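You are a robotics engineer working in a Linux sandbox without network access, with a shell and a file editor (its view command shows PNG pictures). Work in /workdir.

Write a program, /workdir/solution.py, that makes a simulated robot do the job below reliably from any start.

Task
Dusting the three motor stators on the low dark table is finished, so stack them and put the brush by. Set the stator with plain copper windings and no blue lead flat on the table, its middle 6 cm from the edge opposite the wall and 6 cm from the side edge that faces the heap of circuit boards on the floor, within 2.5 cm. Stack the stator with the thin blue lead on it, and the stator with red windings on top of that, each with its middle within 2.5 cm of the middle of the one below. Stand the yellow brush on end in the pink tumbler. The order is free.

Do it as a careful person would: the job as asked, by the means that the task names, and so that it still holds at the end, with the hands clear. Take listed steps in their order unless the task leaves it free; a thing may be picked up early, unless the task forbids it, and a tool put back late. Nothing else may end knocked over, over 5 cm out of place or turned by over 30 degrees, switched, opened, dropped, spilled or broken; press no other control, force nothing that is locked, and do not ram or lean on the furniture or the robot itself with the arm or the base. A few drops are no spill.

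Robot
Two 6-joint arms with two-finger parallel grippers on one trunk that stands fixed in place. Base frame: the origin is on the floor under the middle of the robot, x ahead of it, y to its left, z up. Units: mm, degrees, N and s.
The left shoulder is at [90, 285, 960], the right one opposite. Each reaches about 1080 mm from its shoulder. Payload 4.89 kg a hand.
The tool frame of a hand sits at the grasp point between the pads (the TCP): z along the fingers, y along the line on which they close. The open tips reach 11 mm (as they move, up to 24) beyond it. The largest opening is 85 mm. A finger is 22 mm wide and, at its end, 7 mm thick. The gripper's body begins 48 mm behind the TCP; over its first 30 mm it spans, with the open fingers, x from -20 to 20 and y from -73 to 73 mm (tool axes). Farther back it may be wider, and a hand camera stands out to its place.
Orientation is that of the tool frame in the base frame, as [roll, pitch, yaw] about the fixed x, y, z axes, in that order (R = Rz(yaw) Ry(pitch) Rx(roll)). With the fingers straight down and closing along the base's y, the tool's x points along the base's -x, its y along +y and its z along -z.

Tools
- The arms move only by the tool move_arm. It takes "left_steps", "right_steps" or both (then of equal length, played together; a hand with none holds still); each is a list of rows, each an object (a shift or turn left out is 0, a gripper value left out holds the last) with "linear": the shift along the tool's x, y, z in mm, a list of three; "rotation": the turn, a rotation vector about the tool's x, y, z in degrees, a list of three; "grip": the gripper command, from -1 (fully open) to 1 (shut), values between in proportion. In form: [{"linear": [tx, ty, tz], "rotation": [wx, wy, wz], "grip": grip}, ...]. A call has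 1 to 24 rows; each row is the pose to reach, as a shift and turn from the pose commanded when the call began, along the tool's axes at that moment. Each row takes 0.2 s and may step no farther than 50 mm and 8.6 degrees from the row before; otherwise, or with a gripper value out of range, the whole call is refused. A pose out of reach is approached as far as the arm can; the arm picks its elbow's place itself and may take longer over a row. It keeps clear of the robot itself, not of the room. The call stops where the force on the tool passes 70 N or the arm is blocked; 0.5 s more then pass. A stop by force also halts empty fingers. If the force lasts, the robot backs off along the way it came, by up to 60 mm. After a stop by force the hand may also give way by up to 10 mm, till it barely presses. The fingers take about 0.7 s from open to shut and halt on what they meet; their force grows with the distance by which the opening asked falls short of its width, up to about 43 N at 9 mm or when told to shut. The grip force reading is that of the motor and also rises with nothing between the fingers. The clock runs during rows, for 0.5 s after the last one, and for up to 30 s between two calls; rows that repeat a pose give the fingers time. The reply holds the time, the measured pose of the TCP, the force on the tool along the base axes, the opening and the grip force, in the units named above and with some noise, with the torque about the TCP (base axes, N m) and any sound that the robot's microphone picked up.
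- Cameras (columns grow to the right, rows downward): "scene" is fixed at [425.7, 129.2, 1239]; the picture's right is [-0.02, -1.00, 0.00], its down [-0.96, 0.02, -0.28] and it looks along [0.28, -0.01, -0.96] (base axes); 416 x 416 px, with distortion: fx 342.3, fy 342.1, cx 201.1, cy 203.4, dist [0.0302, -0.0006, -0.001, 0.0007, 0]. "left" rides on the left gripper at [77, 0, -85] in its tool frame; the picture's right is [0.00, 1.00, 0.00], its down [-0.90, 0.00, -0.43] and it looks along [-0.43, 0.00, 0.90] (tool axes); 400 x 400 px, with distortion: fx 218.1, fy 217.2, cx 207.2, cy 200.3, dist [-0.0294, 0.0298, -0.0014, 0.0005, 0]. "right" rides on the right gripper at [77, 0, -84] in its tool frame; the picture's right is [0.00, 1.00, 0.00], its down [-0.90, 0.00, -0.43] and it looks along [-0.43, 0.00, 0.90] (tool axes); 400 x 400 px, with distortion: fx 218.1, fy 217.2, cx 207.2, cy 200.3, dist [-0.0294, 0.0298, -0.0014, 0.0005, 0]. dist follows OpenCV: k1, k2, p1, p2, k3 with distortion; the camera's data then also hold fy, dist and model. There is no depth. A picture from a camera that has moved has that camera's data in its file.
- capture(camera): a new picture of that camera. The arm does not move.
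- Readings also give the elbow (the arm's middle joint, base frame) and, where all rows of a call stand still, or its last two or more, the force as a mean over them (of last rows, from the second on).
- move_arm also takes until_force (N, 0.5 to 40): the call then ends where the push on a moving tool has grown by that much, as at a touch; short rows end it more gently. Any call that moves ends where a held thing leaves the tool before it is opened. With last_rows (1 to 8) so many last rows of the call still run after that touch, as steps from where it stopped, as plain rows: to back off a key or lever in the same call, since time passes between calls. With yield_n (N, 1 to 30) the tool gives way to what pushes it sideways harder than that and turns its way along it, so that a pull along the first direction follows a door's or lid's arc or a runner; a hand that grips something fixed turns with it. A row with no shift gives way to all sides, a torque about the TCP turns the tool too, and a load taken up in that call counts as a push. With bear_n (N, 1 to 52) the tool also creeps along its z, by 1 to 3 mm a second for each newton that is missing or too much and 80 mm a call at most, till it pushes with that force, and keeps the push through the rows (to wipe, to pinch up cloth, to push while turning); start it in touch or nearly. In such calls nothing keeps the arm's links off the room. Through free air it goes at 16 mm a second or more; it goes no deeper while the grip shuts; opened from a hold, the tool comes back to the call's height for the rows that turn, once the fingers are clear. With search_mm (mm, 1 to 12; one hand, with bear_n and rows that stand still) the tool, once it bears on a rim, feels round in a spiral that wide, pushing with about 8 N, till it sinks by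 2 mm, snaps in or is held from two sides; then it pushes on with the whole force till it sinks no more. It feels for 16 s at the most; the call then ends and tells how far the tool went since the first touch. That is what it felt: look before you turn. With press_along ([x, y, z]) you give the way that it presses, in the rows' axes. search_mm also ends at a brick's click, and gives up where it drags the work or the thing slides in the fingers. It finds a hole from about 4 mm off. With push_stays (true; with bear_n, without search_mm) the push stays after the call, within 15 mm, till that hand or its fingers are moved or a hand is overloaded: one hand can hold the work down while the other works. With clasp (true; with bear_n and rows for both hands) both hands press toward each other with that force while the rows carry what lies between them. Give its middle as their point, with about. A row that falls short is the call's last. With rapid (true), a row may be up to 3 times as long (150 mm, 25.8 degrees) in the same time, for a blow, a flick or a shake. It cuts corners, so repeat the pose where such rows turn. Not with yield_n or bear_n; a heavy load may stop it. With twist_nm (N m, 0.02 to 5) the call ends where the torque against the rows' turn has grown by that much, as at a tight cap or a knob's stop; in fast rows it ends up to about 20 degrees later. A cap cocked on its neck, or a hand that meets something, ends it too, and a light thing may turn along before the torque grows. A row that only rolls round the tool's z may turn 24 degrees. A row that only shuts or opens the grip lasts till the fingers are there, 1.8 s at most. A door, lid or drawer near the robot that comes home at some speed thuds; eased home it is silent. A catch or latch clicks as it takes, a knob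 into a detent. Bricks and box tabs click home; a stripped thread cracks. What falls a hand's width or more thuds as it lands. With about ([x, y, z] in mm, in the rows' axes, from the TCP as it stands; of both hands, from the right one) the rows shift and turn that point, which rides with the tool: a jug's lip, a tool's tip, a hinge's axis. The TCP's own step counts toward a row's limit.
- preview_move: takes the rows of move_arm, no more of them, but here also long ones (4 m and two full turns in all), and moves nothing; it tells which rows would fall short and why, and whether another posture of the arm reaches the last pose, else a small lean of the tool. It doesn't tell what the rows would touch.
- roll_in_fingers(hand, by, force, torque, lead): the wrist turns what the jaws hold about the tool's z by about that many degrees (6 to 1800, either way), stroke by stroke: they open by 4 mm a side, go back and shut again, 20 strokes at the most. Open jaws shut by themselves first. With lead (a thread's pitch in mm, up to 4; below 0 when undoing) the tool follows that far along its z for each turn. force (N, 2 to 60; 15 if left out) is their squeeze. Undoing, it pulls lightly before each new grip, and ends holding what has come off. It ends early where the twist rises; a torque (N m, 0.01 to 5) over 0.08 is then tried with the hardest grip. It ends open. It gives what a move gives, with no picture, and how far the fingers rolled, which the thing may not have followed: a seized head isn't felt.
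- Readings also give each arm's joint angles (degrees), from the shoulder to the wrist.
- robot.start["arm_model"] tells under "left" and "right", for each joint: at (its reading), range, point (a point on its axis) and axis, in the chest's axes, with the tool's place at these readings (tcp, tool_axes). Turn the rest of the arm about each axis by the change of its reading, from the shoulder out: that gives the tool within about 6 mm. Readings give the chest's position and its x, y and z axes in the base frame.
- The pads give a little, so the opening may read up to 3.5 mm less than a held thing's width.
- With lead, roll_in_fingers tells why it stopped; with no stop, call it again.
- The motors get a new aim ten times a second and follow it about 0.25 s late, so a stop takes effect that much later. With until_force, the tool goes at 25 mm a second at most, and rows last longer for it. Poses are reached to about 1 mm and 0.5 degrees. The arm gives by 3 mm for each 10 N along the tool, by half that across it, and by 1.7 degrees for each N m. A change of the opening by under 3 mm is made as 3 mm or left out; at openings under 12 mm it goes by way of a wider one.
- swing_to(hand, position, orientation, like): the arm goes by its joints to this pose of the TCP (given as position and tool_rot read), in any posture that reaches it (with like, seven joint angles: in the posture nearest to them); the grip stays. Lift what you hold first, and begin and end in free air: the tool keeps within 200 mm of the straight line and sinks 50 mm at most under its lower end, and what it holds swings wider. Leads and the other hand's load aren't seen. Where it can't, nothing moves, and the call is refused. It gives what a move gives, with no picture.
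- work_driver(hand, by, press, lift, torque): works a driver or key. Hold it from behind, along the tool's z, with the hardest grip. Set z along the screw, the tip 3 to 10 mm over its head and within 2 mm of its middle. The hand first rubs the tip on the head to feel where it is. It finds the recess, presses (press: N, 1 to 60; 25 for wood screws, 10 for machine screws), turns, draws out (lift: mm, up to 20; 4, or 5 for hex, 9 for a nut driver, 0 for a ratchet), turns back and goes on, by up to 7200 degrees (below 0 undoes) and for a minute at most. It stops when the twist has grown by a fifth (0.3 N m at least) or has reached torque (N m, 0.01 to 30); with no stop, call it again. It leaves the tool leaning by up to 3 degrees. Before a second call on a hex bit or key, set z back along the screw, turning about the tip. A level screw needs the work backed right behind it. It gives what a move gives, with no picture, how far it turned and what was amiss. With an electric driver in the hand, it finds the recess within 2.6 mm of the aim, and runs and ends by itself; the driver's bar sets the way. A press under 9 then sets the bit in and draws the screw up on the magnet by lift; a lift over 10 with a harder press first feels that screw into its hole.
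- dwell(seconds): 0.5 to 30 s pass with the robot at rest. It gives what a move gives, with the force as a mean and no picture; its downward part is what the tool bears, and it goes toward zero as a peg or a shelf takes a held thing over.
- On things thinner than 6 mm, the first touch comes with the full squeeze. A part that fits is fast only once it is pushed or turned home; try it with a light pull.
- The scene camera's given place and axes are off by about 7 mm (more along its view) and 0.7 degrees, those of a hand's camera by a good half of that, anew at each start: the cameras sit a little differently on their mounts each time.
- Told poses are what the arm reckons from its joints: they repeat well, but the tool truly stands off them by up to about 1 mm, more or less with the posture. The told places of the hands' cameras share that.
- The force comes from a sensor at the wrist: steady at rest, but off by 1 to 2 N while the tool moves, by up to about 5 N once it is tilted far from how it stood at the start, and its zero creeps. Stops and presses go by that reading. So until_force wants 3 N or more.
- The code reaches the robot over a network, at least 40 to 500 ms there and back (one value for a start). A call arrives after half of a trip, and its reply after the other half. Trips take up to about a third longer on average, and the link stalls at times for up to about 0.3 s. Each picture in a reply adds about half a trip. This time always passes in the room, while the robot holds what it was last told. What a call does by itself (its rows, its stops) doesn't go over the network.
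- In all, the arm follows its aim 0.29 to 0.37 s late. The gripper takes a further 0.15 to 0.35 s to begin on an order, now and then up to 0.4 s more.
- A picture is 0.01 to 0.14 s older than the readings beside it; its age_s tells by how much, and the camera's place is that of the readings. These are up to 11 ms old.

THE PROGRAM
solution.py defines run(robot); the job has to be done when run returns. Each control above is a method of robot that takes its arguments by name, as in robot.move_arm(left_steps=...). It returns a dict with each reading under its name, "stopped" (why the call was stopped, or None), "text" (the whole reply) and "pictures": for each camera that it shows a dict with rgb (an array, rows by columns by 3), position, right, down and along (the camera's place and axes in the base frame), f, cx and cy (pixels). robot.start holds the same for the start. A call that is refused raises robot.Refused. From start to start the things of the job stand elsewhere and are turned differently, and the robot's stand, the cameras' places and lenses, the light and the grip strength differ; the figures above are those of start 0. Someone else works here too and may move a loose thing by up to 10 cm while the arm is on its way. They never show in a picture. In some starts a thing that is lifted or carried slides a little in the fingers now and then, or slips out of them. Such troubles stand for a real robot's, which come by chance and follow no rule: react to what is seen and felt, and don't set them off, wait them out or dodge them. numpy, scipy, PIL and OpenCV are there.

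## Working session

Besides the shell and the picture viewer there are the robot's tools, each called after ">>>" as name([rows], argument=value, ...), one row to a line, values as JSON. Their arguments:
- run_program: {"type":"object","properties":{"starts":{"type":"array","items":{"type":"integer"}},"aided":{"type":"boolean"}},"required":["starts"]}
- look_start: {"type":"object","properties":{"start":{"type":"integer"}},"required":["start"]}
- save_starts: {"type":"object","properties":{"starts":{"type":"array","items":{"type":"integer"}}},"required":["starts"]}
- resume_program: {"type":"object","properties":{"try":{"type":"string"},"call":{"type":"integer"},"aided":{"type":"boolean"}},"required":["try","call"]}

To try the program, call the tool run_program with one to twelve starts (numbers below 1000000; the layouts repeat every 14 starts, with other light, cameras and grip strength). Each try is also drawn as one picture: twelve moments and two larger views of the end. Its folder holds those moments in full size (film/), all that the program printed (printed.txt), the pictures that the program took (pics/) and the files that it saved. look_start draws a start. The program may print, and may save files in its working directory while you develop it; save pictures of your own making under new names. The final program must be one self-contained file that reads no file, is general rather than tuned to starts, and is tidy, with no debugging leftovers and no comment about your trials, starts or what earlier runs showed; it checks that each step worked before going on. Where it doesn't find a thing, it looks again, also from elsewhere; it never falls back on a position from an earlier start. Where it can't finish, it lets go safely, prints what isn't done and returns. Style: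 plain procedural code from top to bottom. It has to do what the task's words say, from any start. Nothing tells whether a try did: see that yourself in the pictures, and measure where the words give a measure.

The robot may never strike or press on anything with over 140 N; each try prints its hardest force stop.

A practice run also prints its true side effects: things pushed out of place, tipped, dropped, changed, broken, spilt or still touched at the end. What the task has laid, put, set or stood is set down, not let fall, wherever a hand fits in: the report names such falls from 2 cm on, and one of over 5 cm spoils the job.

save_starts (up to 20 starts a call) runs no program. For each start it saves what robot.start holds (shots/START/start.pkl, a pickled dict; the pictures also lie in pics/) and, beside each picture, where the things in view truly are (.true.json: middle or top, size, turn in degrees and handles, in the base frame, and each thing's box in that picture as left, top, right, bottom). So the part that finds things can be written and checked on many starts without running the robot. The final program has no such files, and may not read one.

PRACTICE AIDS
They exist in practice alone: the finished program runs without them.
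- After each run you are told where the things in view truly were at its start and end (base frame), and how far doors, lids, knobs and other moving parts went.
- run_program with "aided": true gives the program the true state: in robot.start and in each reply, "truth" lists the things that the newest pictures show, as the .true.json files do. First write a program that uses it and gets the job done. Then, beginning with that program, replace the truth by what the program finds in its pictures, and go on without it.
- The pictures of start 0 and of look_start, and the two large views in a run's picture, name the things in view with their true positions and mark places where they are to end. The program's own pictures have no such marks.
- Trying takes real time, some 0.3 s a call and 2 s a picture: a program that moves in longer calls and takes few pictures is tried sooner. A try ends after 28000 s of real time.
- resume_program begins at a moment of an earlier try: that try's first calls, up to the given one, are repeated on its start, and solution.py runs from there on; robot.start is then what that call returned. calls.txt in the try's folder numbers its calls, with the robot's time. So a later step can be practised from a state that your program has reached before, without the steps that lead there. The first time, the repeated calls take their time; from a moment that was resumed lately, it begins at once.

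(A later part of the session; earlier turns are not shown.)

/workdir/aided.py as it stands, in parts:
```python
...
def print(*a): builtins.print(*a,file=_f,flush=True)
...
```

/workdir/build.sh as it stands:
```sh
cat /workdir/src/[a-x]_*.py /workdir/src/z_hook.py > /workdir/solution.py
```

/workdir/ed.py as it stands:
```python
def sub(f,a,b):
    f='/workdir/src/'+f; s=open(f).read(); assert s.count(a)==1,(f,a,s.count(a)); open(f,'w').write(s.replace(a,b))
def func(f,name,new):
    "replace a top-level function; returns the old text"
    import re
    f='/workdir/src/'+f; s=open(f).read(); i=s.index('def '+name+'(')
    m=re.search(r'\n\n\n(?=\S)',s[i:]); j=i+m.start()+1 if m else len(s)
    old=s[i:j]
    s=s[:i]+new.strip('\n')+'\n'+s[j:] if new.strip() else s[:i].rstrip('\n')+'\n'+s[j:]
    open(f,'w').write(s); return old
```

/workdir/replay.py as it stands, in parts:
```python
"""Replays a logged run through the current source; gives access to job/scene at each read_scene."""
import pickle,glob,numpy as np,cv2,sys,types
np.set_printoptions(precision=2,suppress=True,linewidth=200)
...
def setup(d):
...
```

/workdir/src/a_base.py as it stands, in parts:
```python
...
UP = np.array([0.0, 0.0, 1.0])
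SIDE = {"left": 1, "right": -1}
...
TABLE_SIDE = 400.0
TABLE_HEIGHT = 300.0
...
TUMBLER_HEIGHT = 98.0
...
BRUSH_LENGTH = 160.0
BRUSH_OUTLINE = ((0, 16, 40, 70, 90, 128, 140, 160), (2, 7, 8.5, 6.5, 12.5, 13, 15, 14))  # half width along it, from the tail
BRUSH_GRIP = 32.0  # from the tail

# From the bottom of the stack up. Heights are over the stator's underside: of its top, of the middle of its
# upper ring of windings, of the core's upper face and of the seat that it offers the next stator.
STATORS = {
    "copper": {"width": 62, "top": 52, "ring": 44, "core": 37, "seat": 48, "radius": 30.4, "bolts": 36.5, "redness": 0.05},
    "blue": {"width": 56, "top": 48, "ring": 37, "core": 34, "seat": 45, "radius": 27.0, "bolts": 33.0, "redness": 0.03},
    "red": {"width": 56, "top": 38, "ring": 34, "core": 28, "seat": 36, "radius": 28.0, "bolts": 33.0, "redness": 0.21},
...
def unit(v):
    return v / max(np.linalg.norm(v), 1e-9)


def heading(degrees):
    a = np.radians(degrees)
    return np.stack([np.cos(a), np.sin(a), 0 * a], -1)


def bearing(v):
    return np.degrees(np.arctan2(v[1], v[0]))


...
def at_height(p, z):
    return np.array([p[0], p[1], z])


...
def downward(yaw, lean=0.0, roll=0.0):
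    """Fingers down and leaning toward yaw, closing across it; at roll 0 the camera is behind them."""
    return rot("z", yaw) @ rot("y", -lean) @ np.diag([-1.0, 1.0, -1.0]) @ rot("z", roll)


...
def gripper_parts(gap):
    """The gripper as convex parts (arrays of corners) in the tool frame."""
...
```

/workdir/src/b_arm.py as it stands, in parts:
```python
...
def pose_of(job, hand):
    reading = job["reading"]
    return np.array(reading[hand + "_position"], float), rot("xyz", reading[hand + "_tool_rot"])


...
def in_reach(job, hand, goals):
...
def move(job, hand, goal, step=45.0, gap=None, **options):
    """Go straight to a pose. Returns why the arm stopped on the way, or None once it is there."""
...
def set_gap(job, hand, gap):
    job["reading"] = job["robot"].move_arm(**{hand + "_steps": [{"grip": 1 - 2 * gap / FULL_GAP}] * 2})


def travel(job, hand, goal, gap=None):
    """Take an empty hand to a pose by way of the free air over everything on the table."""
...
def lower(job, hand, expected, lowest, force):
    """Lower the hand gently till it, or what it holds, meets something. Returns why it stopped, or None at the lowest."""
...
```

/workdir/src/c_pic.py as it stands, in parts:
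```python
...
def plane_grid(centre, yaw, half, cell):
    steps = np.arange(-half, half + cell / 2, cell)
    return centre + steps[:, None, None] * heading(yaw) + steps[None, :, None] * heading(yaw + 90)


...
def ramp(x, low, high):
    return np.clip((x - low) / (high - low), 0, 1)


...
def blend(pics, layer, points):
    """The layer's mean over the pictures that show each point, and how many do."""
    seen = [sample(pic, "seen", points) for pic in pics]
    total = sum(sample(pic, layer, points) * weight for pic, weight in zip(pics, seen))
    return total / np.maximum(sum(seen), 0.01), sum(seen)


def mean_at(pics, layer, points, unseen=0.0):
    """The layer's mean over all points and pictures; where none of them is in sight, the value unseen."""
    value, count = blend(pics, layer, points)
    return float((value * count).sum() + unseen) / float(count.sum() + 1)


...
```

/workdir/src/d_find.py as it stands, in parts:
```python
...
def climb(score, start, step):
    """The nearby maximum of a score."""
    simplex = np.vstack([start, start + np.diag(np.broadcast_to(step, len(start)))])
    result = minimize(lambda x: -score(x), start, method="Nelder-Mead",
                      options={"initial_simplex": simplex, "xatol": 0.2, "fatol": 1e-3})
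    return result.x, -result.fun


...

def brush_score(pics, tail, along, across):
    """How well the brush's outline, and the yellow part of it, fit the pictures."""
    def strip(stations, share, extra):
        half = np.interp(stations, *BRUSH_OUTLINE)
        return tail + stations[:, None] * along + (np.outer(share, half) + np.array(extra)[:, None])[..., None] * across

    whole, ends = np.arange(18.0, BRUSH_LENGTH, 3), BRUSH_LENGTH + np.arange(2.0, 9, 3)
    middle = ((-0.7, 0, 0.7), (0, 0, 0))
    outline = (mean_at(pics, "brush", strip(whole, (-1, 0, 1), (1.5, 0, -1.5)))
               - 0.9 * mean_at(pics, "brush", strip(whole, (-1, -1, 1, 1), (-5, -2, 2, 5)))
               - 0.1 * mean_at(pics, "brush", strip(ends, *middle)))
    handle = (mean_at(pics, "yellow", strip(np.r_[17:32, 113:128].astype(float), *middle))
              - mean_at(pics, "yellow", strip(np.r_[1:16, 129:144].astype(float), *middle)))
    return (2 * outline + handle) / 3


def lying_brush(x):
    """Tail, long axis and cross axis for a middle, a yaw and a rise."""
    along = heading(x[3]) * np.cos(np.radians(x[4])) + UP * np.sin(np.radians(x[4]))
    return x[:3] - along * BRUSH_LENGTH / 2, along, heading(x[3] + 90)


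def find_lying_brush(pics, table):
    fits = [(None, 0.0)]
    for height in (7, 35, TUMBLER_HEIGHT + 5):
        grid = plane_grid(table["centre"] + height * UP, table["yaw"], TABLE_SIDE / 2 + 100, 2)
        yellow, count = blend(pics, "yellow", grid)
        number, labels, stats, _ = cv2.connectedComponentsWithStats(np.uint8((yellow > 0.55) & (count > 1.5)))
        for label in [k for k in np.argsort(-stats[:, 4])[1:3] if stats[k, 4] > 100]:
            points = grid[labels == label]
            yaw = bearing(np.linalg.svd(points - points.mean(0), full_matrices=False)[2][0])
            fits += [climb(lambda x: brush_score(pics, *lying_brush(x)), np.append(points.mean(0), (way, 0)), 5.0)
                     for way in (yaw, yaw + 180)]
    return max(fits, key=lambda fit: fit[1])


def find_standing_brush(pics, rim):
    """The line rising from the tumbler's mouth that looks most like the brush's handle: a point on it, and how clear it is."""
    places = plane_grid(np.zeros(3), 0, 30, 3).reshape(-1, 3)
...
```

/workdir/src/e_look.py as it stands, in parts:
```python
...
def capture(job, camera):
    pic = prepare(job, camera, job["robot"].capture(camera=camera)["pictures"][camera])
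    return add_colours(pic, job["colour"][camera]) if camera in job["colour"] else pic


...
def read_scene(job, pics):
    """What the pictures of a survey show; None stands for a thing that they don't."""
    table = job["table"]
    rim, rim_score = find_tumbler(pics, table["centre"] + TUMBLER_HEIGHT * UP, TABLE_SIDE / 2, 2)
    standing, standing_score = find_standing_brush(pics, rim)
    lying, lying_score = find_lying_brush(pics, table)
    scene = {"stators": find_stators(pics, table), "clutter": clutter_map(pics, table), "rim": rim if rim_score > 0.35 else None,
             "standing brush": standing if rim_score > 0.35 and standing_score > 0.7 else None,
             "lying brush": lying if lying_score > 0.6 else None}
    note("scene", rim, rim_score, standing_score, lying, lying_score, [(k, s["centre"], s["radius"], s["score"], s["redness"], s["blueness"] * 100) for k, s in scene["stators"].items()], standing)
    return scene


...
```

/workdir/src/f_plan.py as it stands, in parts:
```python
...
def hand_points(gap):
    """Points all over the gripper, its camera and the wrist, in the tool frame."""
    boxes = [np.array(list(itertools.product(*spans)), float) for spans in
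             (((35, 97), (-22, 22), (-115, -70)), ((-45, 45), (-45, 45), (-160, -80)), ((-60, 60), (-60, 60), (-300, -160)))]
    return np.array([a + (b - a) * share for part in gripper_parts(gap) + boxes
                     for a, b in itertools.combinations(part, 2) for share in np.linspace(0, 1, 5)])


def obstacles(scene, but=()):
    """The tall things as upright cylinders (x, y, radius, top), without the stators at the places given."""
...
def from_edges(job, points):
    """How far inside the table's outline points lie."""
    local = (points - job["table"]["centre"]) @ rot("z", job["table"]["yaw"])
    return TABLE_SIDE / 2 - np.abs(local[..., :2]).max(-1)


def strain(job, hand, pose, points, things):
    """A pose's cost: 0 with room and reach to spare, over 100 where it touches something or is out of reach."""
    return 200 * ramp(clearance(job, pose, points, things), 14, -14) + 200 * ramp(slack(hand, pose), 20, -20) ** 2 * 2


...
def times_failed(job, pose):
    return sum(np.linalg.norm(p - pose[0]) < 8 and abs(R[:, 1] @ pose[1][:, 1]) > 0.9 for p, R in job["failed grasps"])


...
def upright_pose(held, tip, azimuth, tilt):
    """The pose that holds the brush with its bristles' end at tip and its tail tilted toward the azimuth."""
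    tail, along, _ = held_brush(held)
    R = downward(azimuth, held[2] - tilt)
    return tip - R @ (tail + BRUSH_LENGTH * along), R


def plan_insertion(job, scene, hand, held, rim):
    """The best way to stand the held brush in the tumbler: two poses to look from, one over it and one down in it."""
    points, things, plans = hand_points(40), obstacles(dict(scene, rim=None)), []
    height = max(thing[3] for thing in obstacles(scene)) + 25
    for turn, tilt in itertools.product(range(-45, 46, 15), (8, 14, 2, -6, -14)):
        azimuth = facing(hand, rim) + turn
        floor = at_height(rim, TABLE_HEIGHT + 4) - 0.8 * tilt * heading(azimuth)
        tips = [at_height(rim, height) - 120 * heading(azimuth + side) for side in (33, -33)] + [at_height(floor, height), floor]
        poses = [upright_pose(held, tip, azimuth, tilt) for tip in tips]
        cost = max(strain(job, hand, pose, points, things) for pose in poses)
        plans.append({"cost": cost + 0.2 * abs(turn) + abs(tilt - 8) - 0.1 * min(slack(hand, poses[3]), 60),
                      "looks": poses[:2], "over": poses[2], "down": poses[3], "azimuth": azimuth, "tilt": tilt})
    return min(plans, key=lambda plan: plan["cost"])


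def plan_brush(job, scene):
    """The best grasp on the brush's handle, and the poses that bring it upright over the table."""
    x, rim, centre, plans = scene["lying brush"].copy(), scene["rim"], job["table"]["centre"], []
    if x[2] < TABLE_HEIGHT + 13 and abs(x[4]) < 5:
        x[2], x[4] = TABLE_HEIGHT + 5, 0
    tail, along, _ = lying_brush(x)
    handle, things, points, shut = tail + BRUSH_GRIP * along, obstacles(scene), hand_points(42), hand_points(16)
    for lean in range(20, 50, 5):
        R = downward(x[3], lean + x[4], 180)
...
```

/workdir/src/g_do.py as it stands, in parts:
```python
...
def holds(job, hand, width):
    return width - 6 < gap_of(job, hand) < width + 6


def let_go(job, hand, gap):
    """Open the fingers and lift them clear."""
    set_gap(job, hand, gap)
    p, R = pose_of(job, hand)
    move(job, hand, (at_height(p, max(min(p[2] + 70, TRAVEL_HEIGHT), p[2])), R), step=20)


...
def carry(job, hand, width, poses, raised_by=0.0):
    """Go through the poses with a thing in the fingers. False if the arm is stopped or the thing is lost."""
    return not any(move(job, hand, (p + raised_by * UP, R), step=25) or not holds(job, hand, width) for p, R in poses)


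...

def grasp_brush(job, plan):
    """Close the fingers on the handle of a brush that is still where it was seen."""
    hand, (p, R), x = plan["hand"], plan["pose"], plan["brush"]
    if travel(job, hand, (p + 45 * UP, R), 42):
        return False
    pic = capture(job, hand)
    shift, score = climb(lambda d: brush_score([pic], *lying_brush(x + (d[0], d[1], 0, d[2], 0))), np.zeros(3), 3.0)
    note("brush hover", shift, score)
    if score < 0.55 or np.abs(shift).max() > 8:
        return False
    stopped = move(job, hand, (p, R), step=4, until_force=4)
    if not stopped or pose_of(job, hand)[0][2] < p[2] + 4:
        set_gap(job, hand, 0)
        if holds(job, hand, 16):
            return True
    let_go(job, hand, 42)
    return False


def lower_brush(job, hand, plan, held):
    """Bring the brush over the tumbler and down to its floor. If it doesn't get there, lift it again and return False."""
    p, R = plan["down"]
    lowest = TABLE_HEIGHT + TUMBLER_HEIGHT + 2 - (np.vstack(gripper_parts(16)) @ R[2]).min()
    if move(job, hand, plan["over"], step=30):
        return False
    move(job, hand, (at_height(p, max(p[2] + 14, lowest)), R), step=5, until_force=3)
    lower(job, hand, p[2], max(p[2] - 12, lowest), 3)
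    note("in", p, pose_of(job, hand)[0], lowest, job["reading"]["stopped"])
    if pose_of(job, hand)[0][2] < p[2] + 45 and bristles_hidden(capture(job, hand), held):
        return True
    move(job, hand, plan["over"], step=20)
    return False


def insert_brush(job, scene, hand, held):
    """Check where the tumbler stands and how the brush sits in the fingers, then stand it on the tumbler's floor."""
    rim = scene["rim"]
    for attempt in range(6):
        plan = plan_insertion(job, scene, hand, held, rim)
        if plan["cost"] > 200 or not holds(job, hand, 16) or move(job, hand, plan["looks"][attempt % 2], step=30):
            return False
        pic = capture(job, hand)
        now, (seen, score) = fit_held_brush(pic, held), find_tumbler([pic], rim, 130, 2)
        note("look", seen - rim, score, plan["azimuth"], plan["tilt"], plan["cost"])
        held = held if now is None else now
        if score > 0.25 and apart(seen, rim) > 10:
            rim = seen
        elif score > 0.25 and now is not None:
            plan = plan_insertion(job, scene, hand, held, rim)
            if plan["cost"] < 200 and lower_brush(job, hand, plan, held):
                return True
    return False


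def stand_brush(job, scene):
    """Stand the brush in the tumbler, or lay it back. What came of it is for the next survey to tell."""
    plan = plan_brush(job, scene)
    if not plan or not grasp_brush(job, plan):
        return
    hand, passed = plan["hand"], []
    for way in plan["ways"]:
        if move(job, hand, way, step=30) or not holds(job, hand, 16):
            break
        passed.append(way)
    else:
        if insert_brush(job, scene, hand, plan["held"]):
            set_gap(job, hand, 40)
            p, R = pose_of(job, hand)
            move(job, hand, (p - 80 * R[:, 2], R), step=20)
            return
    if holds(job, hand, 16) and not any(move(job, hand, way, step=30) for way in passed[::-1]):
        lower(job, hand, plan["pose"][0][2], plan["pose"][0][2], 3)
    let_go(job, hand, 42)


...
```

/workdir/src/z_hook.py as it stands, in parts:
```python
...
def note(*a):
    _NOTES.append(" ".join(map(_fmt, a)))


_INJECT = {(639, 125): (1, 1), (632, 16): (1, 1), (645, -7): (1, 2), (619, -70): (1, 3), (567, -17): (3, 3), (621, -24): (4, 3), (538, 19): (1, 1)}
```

View /workdir/v/s.png

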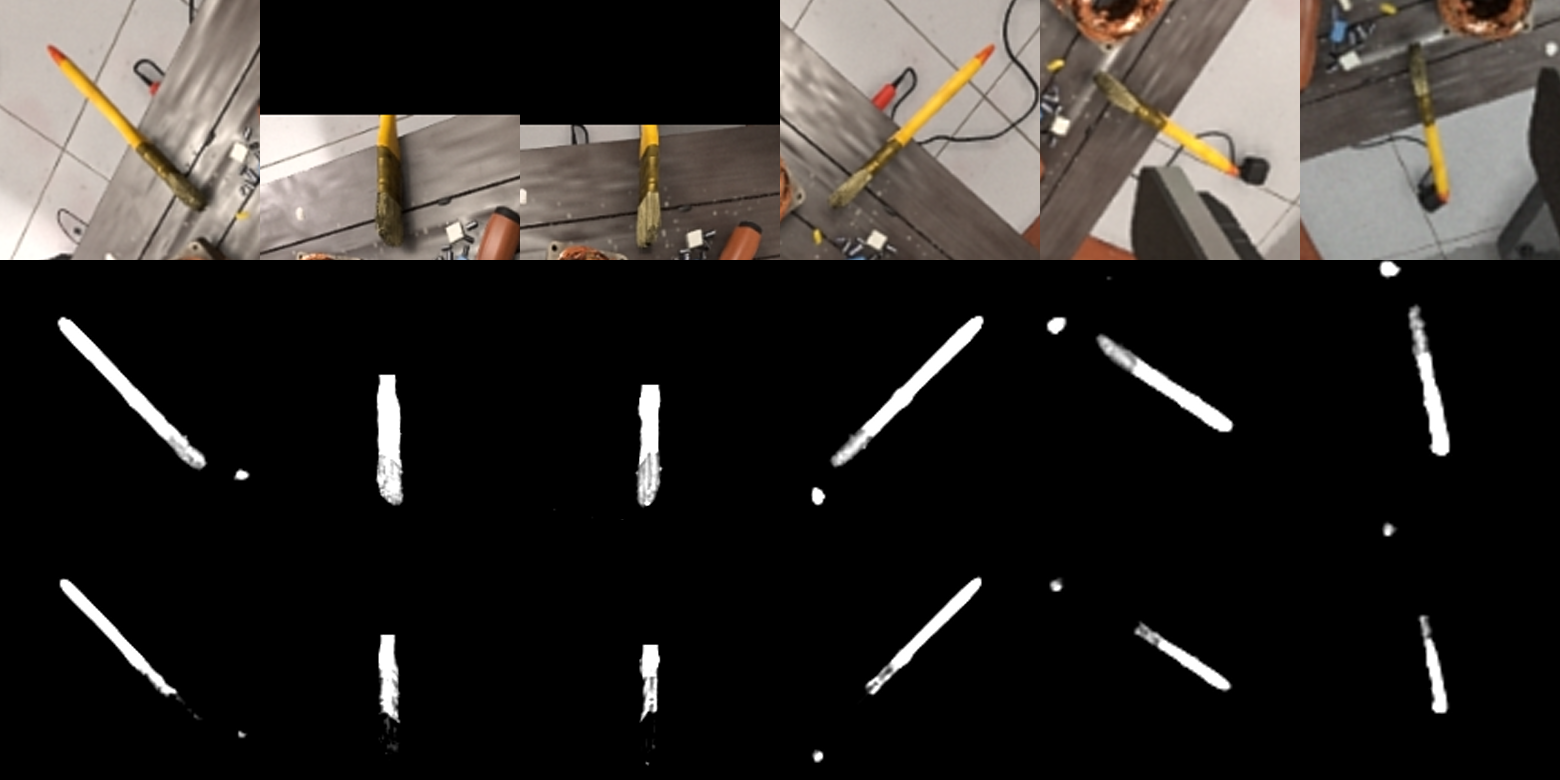

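```bash
cd /workdir; python3 - <<'EOF'
import sys; sys.path.insert(0,'/workdir')
from ed import *
sub('a_base.py','''BRUSH_OUTLINE = ((0, 16, 40, 70, 90, 128, 140, 160), (2, 7, 8.5, 6.5, 12.5, 13, 15, 14))  # half width along it, from the tail
BRUSH_GRIP = 32.0  # from the tail
''','''BRUSH_GRIP = 32.0  # from the tail
BRUSH_WIDTH = 13.0  # there, between its thin and its broad side
BRUSH_OUTLINES = {  # distances from the tail and half widths
    "flat": ((0, 16, 40, 70, 90, 128, 140, 160), (2, 7, 8.5, 6.5, 12.5, 13, 15, 14)),
    "on edge": ((0, 16, 160), (2, 4.5, 5.5)),
}
''')
func('d_find.py','lying_brush','')
func('d_find.py','brush_score','''
def brush_line(x):
    """The tail and the long axis of a brush that lies with its middle at x[:3], the yaw x[3] and the rise x[4]."""
    along = heading(x[3]) * np.cos(np.radians(x[4])) + UP * np.sin(np.radians(x[4]))
    return x[:3] - along * BRUSH_LENGTH / 2, along


def brush_score(pics, x, lies):
    """How well the outline of a lying brush, and the yellow part of it, fit the pictures."""
    tail, along = brush_line(x)

    def strip(stations, share, extra):
        across = np.outer(share, np.interp(stations, *BRUSH_OUTLINES[lies])) + np.array(extra)[:, None]
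        return tail + stations[:, None] * along + across[..., None] * heading(x[3] + 90)

    whole, ends = np.arange(18.0, BRUSH_LENGTH, 3), BRUSH_LENGTH + np.arange(2.0, 9, 3)
    middle = ((-0.7, 0, 0.7), (0, 0, 0))
    outline = (mean_at(pics, "brush", strip(whole, (-1, 0, 1), (1.5, 0, -1.5)))
               - 0.9 * mean_at(pics, "brush", strip(whole, (-1, -1, 1, 1), (-5, -2, 2, 5)))
               - 0.1 * mean_at(pics, "brush", strip(ends, *middle)))
    handle = (mean_at(pics, "yellow", strip(np.r_[17:32, 113:128], *middle))
              - mean_at(pics, "yellow", strip(np.r_[1:16, 129:144], *middle)))
    return (2 * outline + handle) / 3
''')
func('d_find.py','find_lying_brush','''
def find_lying_brush(pics, table):
    """The best fit of the brush to the yellow patches on the table, on other things or across the tumbler."""
    fits = [{"score": 0.0}]
    for height in (7, 35, TUMBLER_HEIGHT + 5):
        grid = plane_grid(table["centre"] + height * UP, table["yaw"], TABLE_SIDE / 2 + 100, 2)
        yellow, count = blend(pics, "yellow", grid)
        _, labels, stats, _ = cv2.connectedComponentsWithStats(np.uint8((yellow > 0.55) & (count > 1.5)))
        for label in [k for k in np.argsort(-stats[:, 4])[1:3] if stats[k, 4] > 100]:
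            points = grid[labels == label]
            yaw = bearing(np.linalg.svd(points - points.mean(0), full_matrices=False)[2][0])
            for way, lies in itertools.product((yaw, yaw + 180), BRUSH_OUTLINES):
                x, score = climb(lambda x: brush_score(pics, x, lies), np.append(points.mean(0), (way, 0)), 5.0)
                fits.append({"x": x, "lies": lies, "score": score})
    return max(fits, key=lambda fit: fit["score"])
''')
sub('e_look.py','lying, lying_score = find_lying_brush','lying = find_lying_brush')
sub('e_look.py','if lying_score > 0.6','if lying["score"] > 0.55')
sub('e_look.py','standing_score, lying, lying_score,','standing_score, lying.get("x", np.zeros(5)), lying["score"], lying.get("lies"),')
func('f_plan.py','plan_brush','''
def brush_grasps(job, scene):
    """Ways to take the brush by its handle, as deep in the fingers as the table allows, with their costs."""
    x, things, points, grasps = scene["lying brush"]["x"].copy(), obstacles(scene), hand_points(BRUSH_GAP), []
    if x[2] < TABLE_HEIGHT + 13 and abs(x[4]) < 5 and scene["lying brush"]["lies"] == "flat":
        x[2], x[4] = TABLE_HEIGHT + 5, 0
    (tail, along), shut = brush_line(x), np.vstack(gripper_parts(BRUSH_WIDTH + 3))
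    for lean in range(20, 70, 5):
        R = downward(x[3], lean + x[4], 180)
        for depth in range(7, 34):
            pose = tail + BRUSH_GRIP * along - depth * R[:, 2], R
            corners = pose[0] + shut @ R.T
            if not np.any((corners[:, 2] < TABLE_HEIGHT + 1) & (from_edges(job, corners) > -6)):
                break
        held = np.array([BRUSH_GRIP, depth, 90.0 - lean])
        for hand in SIDE:
            plan = plan_insertion(job, scene, hand, held, scene["rim"])
            cost = (strain(job, hand, pose, points, things) + 0.7 * abs(lean - 38) + 3 * depth + 5 * (hand == "right")
                    + 30 * times_failed(job, pose))
            grasps.append(dict(plan, hand=hand, pose=pose, held=held, brush=x, cost=plan["cost"] + cost))
    return sorted(grasps, key=lambda grasp: grasp["cost"])


def plan_brush(job, scene):
    """The best grasp on the brush, and the poses that bring it in over the table and upright."""
    centre, top = job["table"]["centre"], max(thing[3] for thing in obstacles(scene)) + 25
    for plan in brush_grasps(job, scene):
        p, R = plan["pose"]
        middle = (p + scene["rim"] + 2 * centre) / 4
        inward = unit(at_height(middle, p[2]) - p) * ramp(from_edges(job, p), 40, 0)
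        low = max([thing[3] + 35 for thing in obstacles(dict(scene, rim=None))] + [p[2] + 60])
        plan["ways"] = [(p + 12 * UP, R), (at_height(p + 50 * inward, low), R), (at_height((p + middle) / 2, max(top, low)), R),
                        upright_pose(plan["held"], at_height(middle, top), plan["azimuth"], plan["tilt"])]
        if plan["cost"] < 300 and in_reach(job, plan["hand"], [(p + 100 * UP, R), (p, R), *plan["ways"], plan["over"], plan["down"]]):
            note("brush plan", plan["hand"], plan["cost"], plan["held"], plan["azimuth"], plan["tilt"])
            return plan
    return None
''')
sub('a_base.py','BRUSH_OUTLINES = {','BRUSH_GAP = 40.0  # the opening with which the fingers take it and leave it\nBRUSH_OUTLINES = {')
sub('f_plan.py','hand_points(40)','hand_points(BRUSH_GAP)')
func('g_do.py','grasp_brush','''
def grasp_brush(job, plan, lies):
    """Close the fingers on the handle of a brush that is still where it was seen."""
    hand, (p, R), x = plan["hand"], plan["pose"], plan["brush"]
    if travel(job, hand, (p + 45 * UP, R), BRUSH_GAP):
        return False
    pic = capture(job, hand)
    shift, score = climb(lambda d: brush_score([pic], x + (d[0], d[1], 0, d[2], 0), lies), np.zeros(3), 3.0)
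    note("brush hover", shift, score)
    if score < 0.45 or np.abs(shift).max() > 9:
        return False
    stopped = move(job, hand, (p, R), step=4, until_force=4)
    if not stopped or pose_of(job, hand)[0][2] < p[2] + 4:
        set_gap(job, hand, 0)
        if holds(job, hand, BRUSH_WIDTH):
            return True
    job["failed grasps"].append(plan["pose"])
    let_go(job, hand, BRUSH_GAP)
    return False
''')
func('g_do.py','stand_brush','''
def stand_brush(job, scene):
    """Stand the brush in the tumbler, or lay it back. What came of it is for the next survey to tell."""
    plan = plan_brush(job, scene)
    if not plan or not grasp_brush(job, plan, scene["lying brush"]["lies"]):
        return
    hand = plan["hand"]
    passed = list(itertools.takewhile(lambda way: carry(job, hand, BRUSH_WIDTH, [way]), plan["ways"]))
    if len(passed) == len(plan["ways"]) and insert_brush(job, scene, hand, plan["held"]):
        set_gap(job, hand, BRUSH_GAP)
        p, R = pose_of(job, hand)
        move(job, hand, (p - 80 * R[:, 2], R), step=20)
        return
    if holds(job, hand, BRUSH_WIDTH) and carry(job, hand, BRUSH_WIDTH, passed[::-1]):
        lower(job, hand, plan["pose"][0][2], plan["pose"][0][2], 3)
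    let_go(job, hand, BRUSH_GAP)
''')
sub('g_do.py','not holds(job, hand, 16) or move(job, hand, plan["looks"][attempt % 2], step=30):','not carry(job, hand, BRUSH_WIDTH, [plan["looks"][attempt % 2]]):')
sub('g_do.py','gripper_parts(16)','gripper_parts(BRUSH_WIDTH)')
sub('g_do.py','''    if move(job, hand, plan["over"], step=30):''','''    if not carry(job, hand, BRUSH_WIDTH, [plan["over"]]):''')
s=open('/workdir/src/z_hook.py').read()
s=s[:s.index('_INJECT = {')]+'_INJECT = {(639, 125): (1, 2), (632, 16): (1, 2), (645, -7): (1, 2), (619, -70): (1, 2), (567, -17): (1, 2), (538, 19): (1, 2)}\n'
open('/workdir/src/z_hook.py','w').write(s)
EOF
sh build.sh; cat > t_s.py <<'EOF'
from replay import *
job,pics=setup('runs/014_start0')
for P in (pics[6:12],pics[14:20],pics[-6:]): t=time.time(); print(find_lying_brush(P,job['table']),time.time()-t)
job,pics=setup('runs/014_start1');print(find_lying_brush(pics[-6:],job['table']))
EOF
sed -i 's/^import pickle,glob/import time,pickle,glob/' replay.py; python3 t_s.py
```

```text
{'x': array([542.46, 181.61, 304.37,  11.88,   0.4 ]), 'lies': 'flat', 'score': np.float64(0.8204952822986131)} 3.322263479232788
{'x': array([526.07, 195.98, 312.05,  -9.89,   8.84]), 'lies': 'on edge', 'score': np.float64(0.721322039737314)} 3.802206039428711
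{'x': array([525.68, 195.99, 311.67,  -9.88,  10.09]), 'lies': 'on edge', 'score': np.float64(0.7166929107846521)} 3.8631558418273926
{'x': array([762.55, 245.93, 330.6 , -54.  ,  11.39]), 'lies': 'flat', 'score': np.float64(0.3599579855065776)}
```

>>> run_program(starts=[0,1,3,5,9], aided=true)

```text
start 0: the program ran to its end; ended at 352 s after 187 calls; force stops 0; side effects: none; picture: runs/015_start0/film.png
truly, at the start (base frame, mm): copper stator middle [639.0, 125.0, 326.0], turned -107.0 degrees; low table middle [732.0, 190.0, 150.0], turned -90.0 degrees; stator with a blue lead middle [723.0, 21.0, 324.0], turned -156.0 degrees; red stator middle [725.0, 271.0, 319.0], turned -128.0 degrees; yellow brush middle [544.0, 183.0, 305.0], turned 12.0 degrees; pink tumbler middle [838.0, 34.0, 349.0], turned 87.0 degrees; small red screwdriver middle [724.0, 358.0, 306.0], turned 8.0 degrees; plastic lever middle [668.0, 338.0, 303.0], turned 7.0 degrees; yellow screwdriver middle [788.0, 278.0, 309.0], turned -45.0 degrees; brown screwdriver middle [716.0, 211.0, 313.0], turned -32.0 degrees; remote control middle [814.0, 290.0, 311.0], turned -49.0 degrees; adapter cord middle [928.0, -16.0, 391.0]; small dark blue capacitor middle [648.0, 227.0, 305.0], turned -20.0 degrees; pale blue box capacitor middle [633.0, 231.0, 302.0], turned -38.0 degrees; white capacitor middle [608.0, 232.0, 303.0], turned -82.0 degrees; ceramic resistor middle [657.0, 218.0, 302.0], turned 2.0 degrees
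truly, at the end (base frame, mm): copper stator middle [586.0, 53.0, 326.0], turned -102.0 degrees; low table middle [732.0, 190.0, 150.0], turned -90.0 degrees; stator with a blue lead middle [575.0, 43.0, 373.0], turned -141.0 degrees; red stator middle [586.0, 50.0, 413.0], turned -143.0 degrees; yellow brush middle [854.0, 24.0, 382.0], turned 167.0 degrees; pink tumbler middle [838.0, 34.0, 349.0], turned 87.0 degrees; plastic lever middle [668.0, 338.0, 303.0], turned 7.0 degrees; small red screwdriver middle [724.0, 358.0, 306.0], turned 8.0 degrees; brown screwdriver middle [716.0, 211.0, 313.0], turned -32.0 degrees; white capacitor middle [608.0, 232.0, 303.0], turned -82.0 degrees; pale blue box capacitor middle [633.0, 231.0, 302.0], turned -38.0 degrees; yellow screwdriver middle [788.0, 278.0, 309.0], turned -45.0 degrees

start 1: the program ran to its end; ended at 449 s after 226 calls; force stops 0; side effects: none; picture: runs/015_start1/film.png
truly, at the start (base frame, mm): copper stator middle [632.0, 16.0, 326.0], turned 124.0 degrees; low table middle [732.0, 140.0, 150.0], turned -90.0 degrees; stator with a blue lead middle [737.0, 1.0, 324.0], turned -98.0 degrees; red stator middle [725.0, 221.0, 319.0], turned -128.0 degrees; yellow brush middle [544.0, 133.0, 305.0], turned 12.0 degrees; pink tumbler middle [868.0, -30.0, 349.0], turned -10.0 degrees; plastic lever middle [668.0, 288.0, 303.0], turned 7.0 degrees; small red screwdriver middle [724.0, 308.0, 306.0], turned 8.0 degrees; brown screwdriver middle [716.0, 161.0, 313.0], turned -32.0 degrees; yellow screwdriver middle [788.0, 228.0, 309.0], turned -45.0 degrees; white capacitor middle [608.0, 182.0, 303.0], turned -82.0 degrees; small dark blue capacitor middle [648.0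, 177.0, 305.0], turned -20.0 degrees; pale blue box capacitor middle [633.0, 181.0, 302.0], turned -38.0 degrees; small dark blue capacitor middle [625.0, 173.0, 303.0], turned -15.0 degrees; small black capacitor middle [627.0, 165.0, 303.0], turned 7.0 degrees; ceramic resistor middle [657.0, 168.0, 302.0], turned 2.0 degrees
truly, at the end (base frame, mm): copper stator middle [593.0, -4.0, 326.0], turned 124.0 degrees; low table middle [732.0, 140.0, 150.0], turned -90.0 degrees; stator with a blue lead middle [583.0, -11.0, 373.0], turned -129.0 degrees; red stator middle [593.0, 0.0, 413.0], turned -128.0 degrees; yellow brush middle [886.0, -34.0, 382.0], turned 160.0 degrees; pink tumbler middle [868.0, -30.0, 349.0], turned -10.0 degrees; plastic lever middle [668.0, 288.0, 303.0], turned 7.0 degrees; small red screwdriver middle [724.0, 308.0, 306.0], turned 8.0 degrees

start 3: the program ran to its end; ended at 434 s after 205 calls; force stops 0; side effects: none; picture: runs/015_start3/film.png
truly, at the start (base frame, mm): copper stator middle [619.0, -70.0, 326.0], turned 93.0 degrees; low table middle [732.0, 90.0, 150.0], turned -90.0 degrees; stator with a blue lead middle [760.0, -66.0, 324.0], turned -2.0 degrees; red stator middle [725.0, 171.0, 319.0], turned -128.0 degrees; yellow brush middle [544.0, 83.0, 305.0], turned 12.0 degrees; pink tumbler middle [870.0, -70.0, 349.0], turned -90.0 degrees; small red screwdriver middle [724.0, 258.0, 306.0], turned 8.0 degrees; adapter cord middle [928.0, -116.0, 391.0]; plastic lever middle [668.0, 238.0, 303.0], turned 7.0 degrees; yellow screwdriver middle [788.0, 178.0, 309.0], turned -45.0 degrees; brown screwdriver middle [716.0, 111.0, 313.0], turned -32.0 degrees; remote control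 middle [814.0, 190.0, 311.0], turned -49.0 degrees; small dark blue capacitor middle [648.0, 127.0, 305.0], turned -20.0 degrees; pale blue box capacitor middle [633.0, 131.0, 302.0], turned -38.0 degrees
truly, at the end (base frame, mm): copper stator middle [592.0, -52.0, 326.0], turned 92.0 degrees; low table middle [732.0, 90.0, 150.0], turned -90.0 degrees; stator with a blue lead middle [603.0, -41.0, 373.0], turned 43.0 degrees; red stator middle [590.0, -51.0, 413.0], turned -128.0 degrees; yellow brush middle [889.0, -66.0, 382.0], turned 172.0 degrees; pink tumbler middle [870.0, -70.0, 349.0], turned -90.0 degrees

start 5: the program ran to its end; ended at 452 s after 198 calls; force stops 0; side effects: none; picture: runs/015_start5/film.png
truly, at the start (base frame, mm): copper stator middle [567.0, -17.0, 326.0], turned 151.0 degrees; low table middle [682.0, 140.0, 150.0], turned -90.0 degrees; stator with a blue lead middle [687.0, 1.0, 324.0], turned -98.0 degrees; red stator middle [675.0, 221.0, 319.0], turned -128.0 degrees; yellow brush middle [494.0, 133.0, 305.0], turned 12.0 degrees; pink tumbler middle [820.0, -20.0, 349.0], turned -90.0 degrees; plastic lever middle [618.0, 288.0, 303.0], turned 7.0 degrees; brown screwdriver middle [666.0, 161.0, 313.0], turned -32.0 degrees; small red screwdriver middle [674.0, 308.0, 306.0], turned 8.0 degrees; yellow screwdriver middle [738.0, 228.0, 309.0], turned -45.0 degrees; small dark blue capacitor middle [598.0, 177.0, 305.0], turned -20.0 degrees; white capacitor middle [558.0, 182.0, 303.0], turned -82.0 degrees; pale blue box capacitor middle [583.0, 181.0, 302.0], turned -38.0 degrees; small dark blue capacitor middle [575.0, 173.0, 303.0], turned -15.0 degrees; small black capacitor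 middle [577.0, 165.0, 303.0], turned 7.0 degrees; ceramic resistor middle [607.0, 168.0, 302.0], turned 2.0 degrees
truly, at the end (base frame, mm): copper stator middle [543.0, -3.0, 326.0], turned 152.0 degrees; low table middle [682.0, 140.0, 150.0], turned -90.0 degrees; stator with a blue lead middle [533.0, -13.0, 373.0], turned -128.0 degrees; red stator middle [543.0, -1.0, 413.0], turned -128.0 degrees; yellow brush middle [836.0, -30.0, 382.0], turned 153.0 degrees; pink tumbler middle [820.0, -20.0, 349.0], turned -90.0 degrees; plastic lever middle [618.0, 288.0, 303.0], turned 7.0 degrees; small red screwdriver middle [674.0, 308.0, 306.0], turned 8.0 degrees; yellow screwdriver middle [738.0, 228.0, 309.0], turned -45.0 degrees; brown screwdriver middle [666.0, 161.0, 313.0], turned -32.0 degrees

start 9: the program ran to its end; ended at 421 s after 216 calls; force stops 0; side effects: none; picture: runs/015_start9/film.png
truly, at the start (base frame, mm): copper stator middle [538.0, 19.0, 326.0], turned -78.0 degrees; low table middle [682.0, 190.0, 150.0], turned -90.0 degrees; stator with a blue lead middle [687.0, 51.0, 324.0], turned -98.0 degrees; red stator middle [675.0, 271.0, 319.0], turned -128.0 degrees; yellow brush middle [494.0, 183.0, 305.0], turned 12.0 degrees; pink tumbler middle [820.0, 30.0, 349.0], turned -90.0 degrees; adapter cord middle [878.0, -16.0, 391.0]; brown screwdriver middle [666.0, 211.0, 313.0], turned -32.0 degrees; plastic lever middle [618.0, 338.0, 303.0], turned 7.0 degrees; white capacitor middle [558.0, 232.0, 303.0], turned -82.0 degrees; pale blue box capacitor middle [583.0, 231.0, 302.0], turned -38.0 degrees; small red screwdriver middle [674.0, 358.0, 306.0], turned 8.0 degrees; ceramic resistor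 middle [607.0, 218.0, 302.0], turned 2.0 degrees; yellow screwdriver middle [738.0, 278.0, 309.0], turned -45.0 degrees; beige plastic scrap middle [628.0, 206.0, 304.0], turned -70.0 degrees; remote control middle [764.0, 290.0, 311.0], turned -49.0 degrees
truly, at the end (base frame, mm): copper stator middle [541.0, 53.0, 326.0], turned -78.0 degrees; low table middle [682.0, 190.0, 150.0], turned -90.0 degrees; stator with a blue lead middle [533.0, 41.0, 373.0], turned -128.0 degrees; red stator middle [544.0, 51.0, 413.0], turned -128.0 degrees; yellow brush middle [839.0, 28.0, 382.0], turned 163.0 degrees; pink tumbler middle [820.0, 30.0, 349.0], turned -90.0 degrees; plastic lever middle [618.0, 338.0, 303.0], turned 7.0 degrees; small red screwdriver middle [674.0, 358.0, 306.0], turned 8.0 degrees; brown screwdriver middle [666.0, 211.0, 313.0], turned -32.0 degrees; yellow screwdriver middle [738.0, 278.0, 309.0], turned -45.0 degrees; white capacitor middle [558.0, 232.0, 303.0], turned -82.0 degrees; pale blue box capacitor middle [583.0, 231.0, 302.0], turned -38.0 degrees; ceramic resistor middle [607.0, 218.0, 302.0], turned 2.0 degrees
```

```bash
cd /workdir && cp src/hook_plain.txt src/z_hook.py && sh build.sh && wc -l src/*.py solution.py && cat build.sh && cat src/z_hook.py && cat src/a_base.py src/b_arm.py
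```

```text
   100 src/a_base.py
   128 src/b_arm.py
   161 src/c_pic.py
    24 src/collect.py
   217 src/d_find.py
   104 src/e_look.py
   177 src/f_plan.py
   236 src/g_do.py
    41 src/z_hook.py
  1164 solution.py
  2352 total
cat /workdir/src/[a-x]_*.py /workdir/src/z_hook.py > /workdir/solution.py


# ---- development recorder
import pickle as _pickle, types as _types
_inner_run = run


def run(robot):
    log = [("start", {}, robot.start)]

    def wrap(name):
        def call(**kw):
            try:
                out = getattr(robot, name)(**kw)
            except robot.Refused as e:
                log.append((name, kw, {"refused": str(e)}))
                raise
            log.append((name, kw, out))
            return out
        return call
    proxy = _types.SimpleNamespace(start=robot.start, Refused=robot.Refused,
                                   **{n: wrap(n) for n in ("move_arm", "capture", "preview_move", "dwell", "swing_to")})
    try:
        _inner_run(proxy)
    finally:
        _pickle.dump(log, open("log.pkl", "wb"))
        open("notes.txt", "w").write("\n".join(_NOTES) + "\n")


_NOTES = []


def _fmt(x):
    if isinstance(x, (float, np.floating)): return "%.2f" % x if abs(x) < 10 else "%.1f" % x
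    if isinstance(x, np.ndarray): return "[" + " ".join("%.1f" % v for v in x.ravel()) + "]"
    if isinstance(x, (list, tuple)): return "(" + " ".join(map(_fmt, x)) + ")"
    return str(x)[:60]


def note(*a):
    _NOTES.append(" ".join(map(_fmt, a)))
"""Stack the three stators near the table's corner and stand the brush in the tumbler.

Lengths are in mm, angles in degrees, places in the robot's base frame.
A pose is a pair (position, rotation matrix) of a hand's tool frame.
"""
import itertools

import cv2
import numpy as np
from scipy.optimize import least_squares, minimize
from scipy.spatial.transform import Rotation

UP = np.array([0.0, 0.0, 1.0])
SIDE = {"left": 1, "right": -1}
CAMERA_ON_TOOL = np.array([77.0, 0.0, -85.0])
FULL_GAP = 85.0

TABLE_SIDE = 400.0
TABLE_HEIGHT = 300.0
FROM_EDGES = 60.0
TRAVEL_HEIGHT = TABLE_HEIGHT + 220
TUMBLER_HEIGHT = 98.0
TUMBLER_RADIUS = 33.0
BRUSH_LENGTH = 160.0
BRUSH_GRIP = 32.0  # from the tail
BRUSH_WIDTH = 13.0  # there, between its thin and its broad side
BRUSH_GAP = 40.0  # the opening with which the fingers take it and leave it
BRUSH_OUTLINES = {  # distances from the tail and half widths
    "flat": ((0, 16, 40, 70, 90, 128, 140, 160), (2, 7, 8.5, 6.5, 12.5, 13, 15, 14)),
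    "on edge": ((0, 16, 160), (2, 4.5, 5.5)),
}

# From the bottom of the stack up. Heights are over the stator's underside: of its top, of the middle of its
# upper ring of windings, of the core's upper face and of the seat that it offers the next stator.
STATORS = {
    "copper": {"width": 62, "top": 52, "ring": 44, "core": 37, "seat": 48, "radius": 30.4, "bolts": 36.5, "redness": 0.05},
    "blue": {"width": 56, "top": 48, "ring": 37, "core": 34, "seat": 45, "radius": 27.0, "bolts": 33.0, "redness": 0.03},
    "red": {"width": 56, "top": 38, "ring": 34, "core": 28, "seat": 36, "radius": 28.0, "bolts": 33.0, "redness": 0.21},
}
STATOR_GRIP = 32.0  # over the underside
STATOR_CORNER = 41.0  # from its axis


# ---------------------------------------------------------------- geometry

def rot(axes, degrees):
    return Rotation.from_euler(axes, degrees, degrees=True).as_matrix()


def unit(v):
    return v / max(np.linalg.norm(v), 1e-9)


def heading(degrees):
    a = np.radians(degrees)
    return np.stack([np.cos(a), np.sin(a), 0 * a], -1)


def bearing(v):
    return np.degrees(np.arctan2(v[1], v[0]))


def apart(a, b):
    return np.hypot(a[0] - b[0], a[1] - b[1])


def at_height(p, z):
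    return np.array([p[0], p[1], z])


def swing(a, b):
    """The shortest turn from direction a to direction b, as a rotation vector in radians."""
    axis = np.cross(a, b)
    return unit(axis) * np.arctan2(np.linalg.norm(axis), a @ b)


def turn_by(vector):
    return Rotation.from_rotvec(vector).as_matrix()


def downward(yaw, lean=0.0, roll=0.0):
    """Fingers down and leaning toward yaw, closing across it; at roll 0 the camera is behind them."""
    return rot("z", yaw) @ rot("y", -lean) @ np.diag([-1.0, 1.0, -1.0]) @ rot("z", roll)


def finger_tip(gap):
    return np.sqrt(57.5 ** 2 - (gap / 2 - 5.7) ** 2) - 33


def gripper_parts(gap):
    """The gripper as convex parts (arrays of corners) in the tool frame."""
    half, tip = gap / 2, finger_tip(gap)
    parts = [[(x, y, z) for x, z in ((-20, -48), (20, -48), (-38, -75), (38, -75)) for y in (-42, 42)]]
    for s in (-1, 1):
        parts.append([(x, s * y, z) for x in (-11, 11)
                      for y, z in ((half, tip), (half + 8, tip), (half, tip - 38), (half + 15, tip - 38))])
        parts.append([(x, s * y, z) for x in (-20, 20)
                      for y, z in ((half - 6, tip - 38), (half + 30, tip - 46), (68, -85), (6, -75))])
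    return [np.array(part, float) for part in parts]


# ---------------------------------------------------------------- the arms

def pose_of(job, hand):
    reading = job["reading"]
    return np.array(reading[hand + "_position"], float), rot("xyz", reading[hand + "_tool_rot"])


def gap_of(job, hand):
    return job["reading"][hand + "_finger_gap"]


def shoulder(hand):
    return np.array([60.0, 420.0 * SIDE[hand], 960.0])


def posture(hand, pose):
    """The arm's stretch, its shoulder's angle and its last joint's angle at a pose."""
    p, R = pose
    wrist = p - 242 * R[:, 2] - shoulder(hand)
    azimuth = bearing(wrist) + SIDE[hand] * np.degrees(np.arcsin(134 / max(np.hypot(*wrist[:2]), 134)))
    link = unit(np.cross(R[:, 2], heading(azimuth + 90)))
    out, down = (wrist - 100 * link) @ heading(azimuth), 100 * link[2] - wrist[2]
    stretch = np.hypot(out, down)
    bend = np.arccos(min(1.0, (425 ** 2 + stretch ** 2 - 392 ** 2) / (850 * stretch)))
    roll = np.arctan2(np.cross(R[:, 0], link) @ R[:, 2], -R[:, 0] @ link)
    return stretch, 90 + np.degrees(np.arctan2(down, out) - bend), np.degrees(roll)


def slack(hand, pose):
    """How far inside the arm's reach a pose lies; below 0 it is outside."""
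    stretch, lift, roll = posture(hand, pose)
    return min(815 - stretch, 4 * (112 - lift), 3 * (172 - abs(roll)))


def route(hand, start, goals, step, turn):
    """Poses through the goals in even steps, rolling the way that the last joint allows."""
    poses = []
    for goal in goals:
        (p0, R0), (p1, R1) = start, goal
        tip = swing(R0[:, 2], R1[:, 2])
        roll = bearing(((turn_by(tip) @ R0).T @ R1)[:, 0])
        roll += 360 * round((posture(hand, goal)[2] - posture(hand, start)[2] - roll) / 360)
        n = int(max(np.linalg.norm(p1 - p0) / step, np.hypot(roll, np.degrees(np.linalg.norm(tip))) / turn)) + 1
        poses += [(p0 + (p1 - p0) * k / n, turn_by(tip * k / n) @ R0 @ rot("z", roll * k / n)) for k in range(1, n + 1)]
        start = goal
    return poses


def as_rows(start, poses):
    rows, last = [], np.zeros(3)
    for p, R in poses:
        turn = np.degrees(Rotation.from_matrix(start[1].T @ R).as_rotvec())
        last = turn - 360 * unit(turn) if np.linalg.norm(turn - last) > 180 else turn
        rows.append({"linear": (start[1].T @ (p - start[0])).tolist(), "rotation": last.tolist()})
    return rows


def in_reach(job, hand, goals):
    take_turn(job, hand)
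    start = pose_of(job, hand)
    rows = as_rows(start, route(hand, start, goals, 1000, 60))
    try:
        return "every row is in reach" in job["robot"].preview_move(**{hand + "_steps": rows})["text"]
    except job["robot"].Refused:
        return False


def move(job, hand, goal, step=45.0, gap=None, **options):
    """Go straight to a pose. Returns why the arm stopped on the way, or None once it is there."""
    for _ in range(12):
        start = pose_of(job, hand)
        poses = route(hand, start, [goal], step, 8.0) + [goal]
        rows = as_rows(start, poses[:22])
        if gap is not None:
            rows = [dict(row, grip=1 - 2 * gap / FULL_GAP) for row in rows]
        job["reading"] = job["robot"].move_arm(**{hand + "_steps": rows}, **options)
        if job["reading"]["stopped"]:
            return job["reading"]["stopped"]
        p, R = pose_of(job, hand)
        wanted = poses[len(rows) - 1]
        if np.linalg.norm(p - wanted[0]) > 10 or np.trace(R.T @ wanted[1]) < 2.99:
            break
        if len(poses) <= 23:
            return None
    return "the pose is out of reach"


def set_gap(job, hand, gap):
    job["reading"] = job["robot"].move_arm(**{hand + "_steps": [{"grip": 1 - 2 * gap / FULL_GAP}] * 2})


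def travel(job, hand, goal, gap=None):
    """Take an empty hand to a pose by way of the free air over everything on the table."""
    p, R = pose_of(job, hand)
    ways = [(at_height(p, TRAVEL_HEIGHT), R)] if p[2] < TRAVEL_HEIGHT - 10 else []
    ways += [(at_height(goal[0], TRAVEL_HEIGHT), goal[1])] if goal[0][2] < TRAVEL_HEIGHT - 10 else []
    for way in ways + [goal]:
        stopped = move(job, hand, way, gap=gap if pose_of(job, hand)[0][2] > TRAVEL_HEIGHT - 15 else None)
        if stopped:
            return stopped
    return None


def park(job, hand):
    home = np.array([540.0, 450.0 * SIDE[hand], 680.0])
    if np.linalg.norm(pose_of(job, hand)[0] - home) > 20:
        travel(job, hand, (home, downward(0)), FULL_GAP)


def take_turn(job, hand):
    """Clear the table of the other arm."""
    park(job, "left" if hand == "right" else "right")


def lower(job, hand, expected, lowest, force):
    """Lower the hand gently till it, or what it holds, meets something. Returns why it stopped, or None at the lowest."""
    for _ in range(3):
        p, R = pose_of(job, hand)
        stopped = move(job, hand, (at_height(p, lowest), R), step=1.7, until_force=force)
        z = pose_of(job, hand)[0][2]
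        if not touched(stopped) or z < expected + 6 or z > p[2] - 4:
            break
    return stopped


def touched(stopped):
    return bool(stopped) and "left the tool" not in stopped and "reach" not in stopped
```

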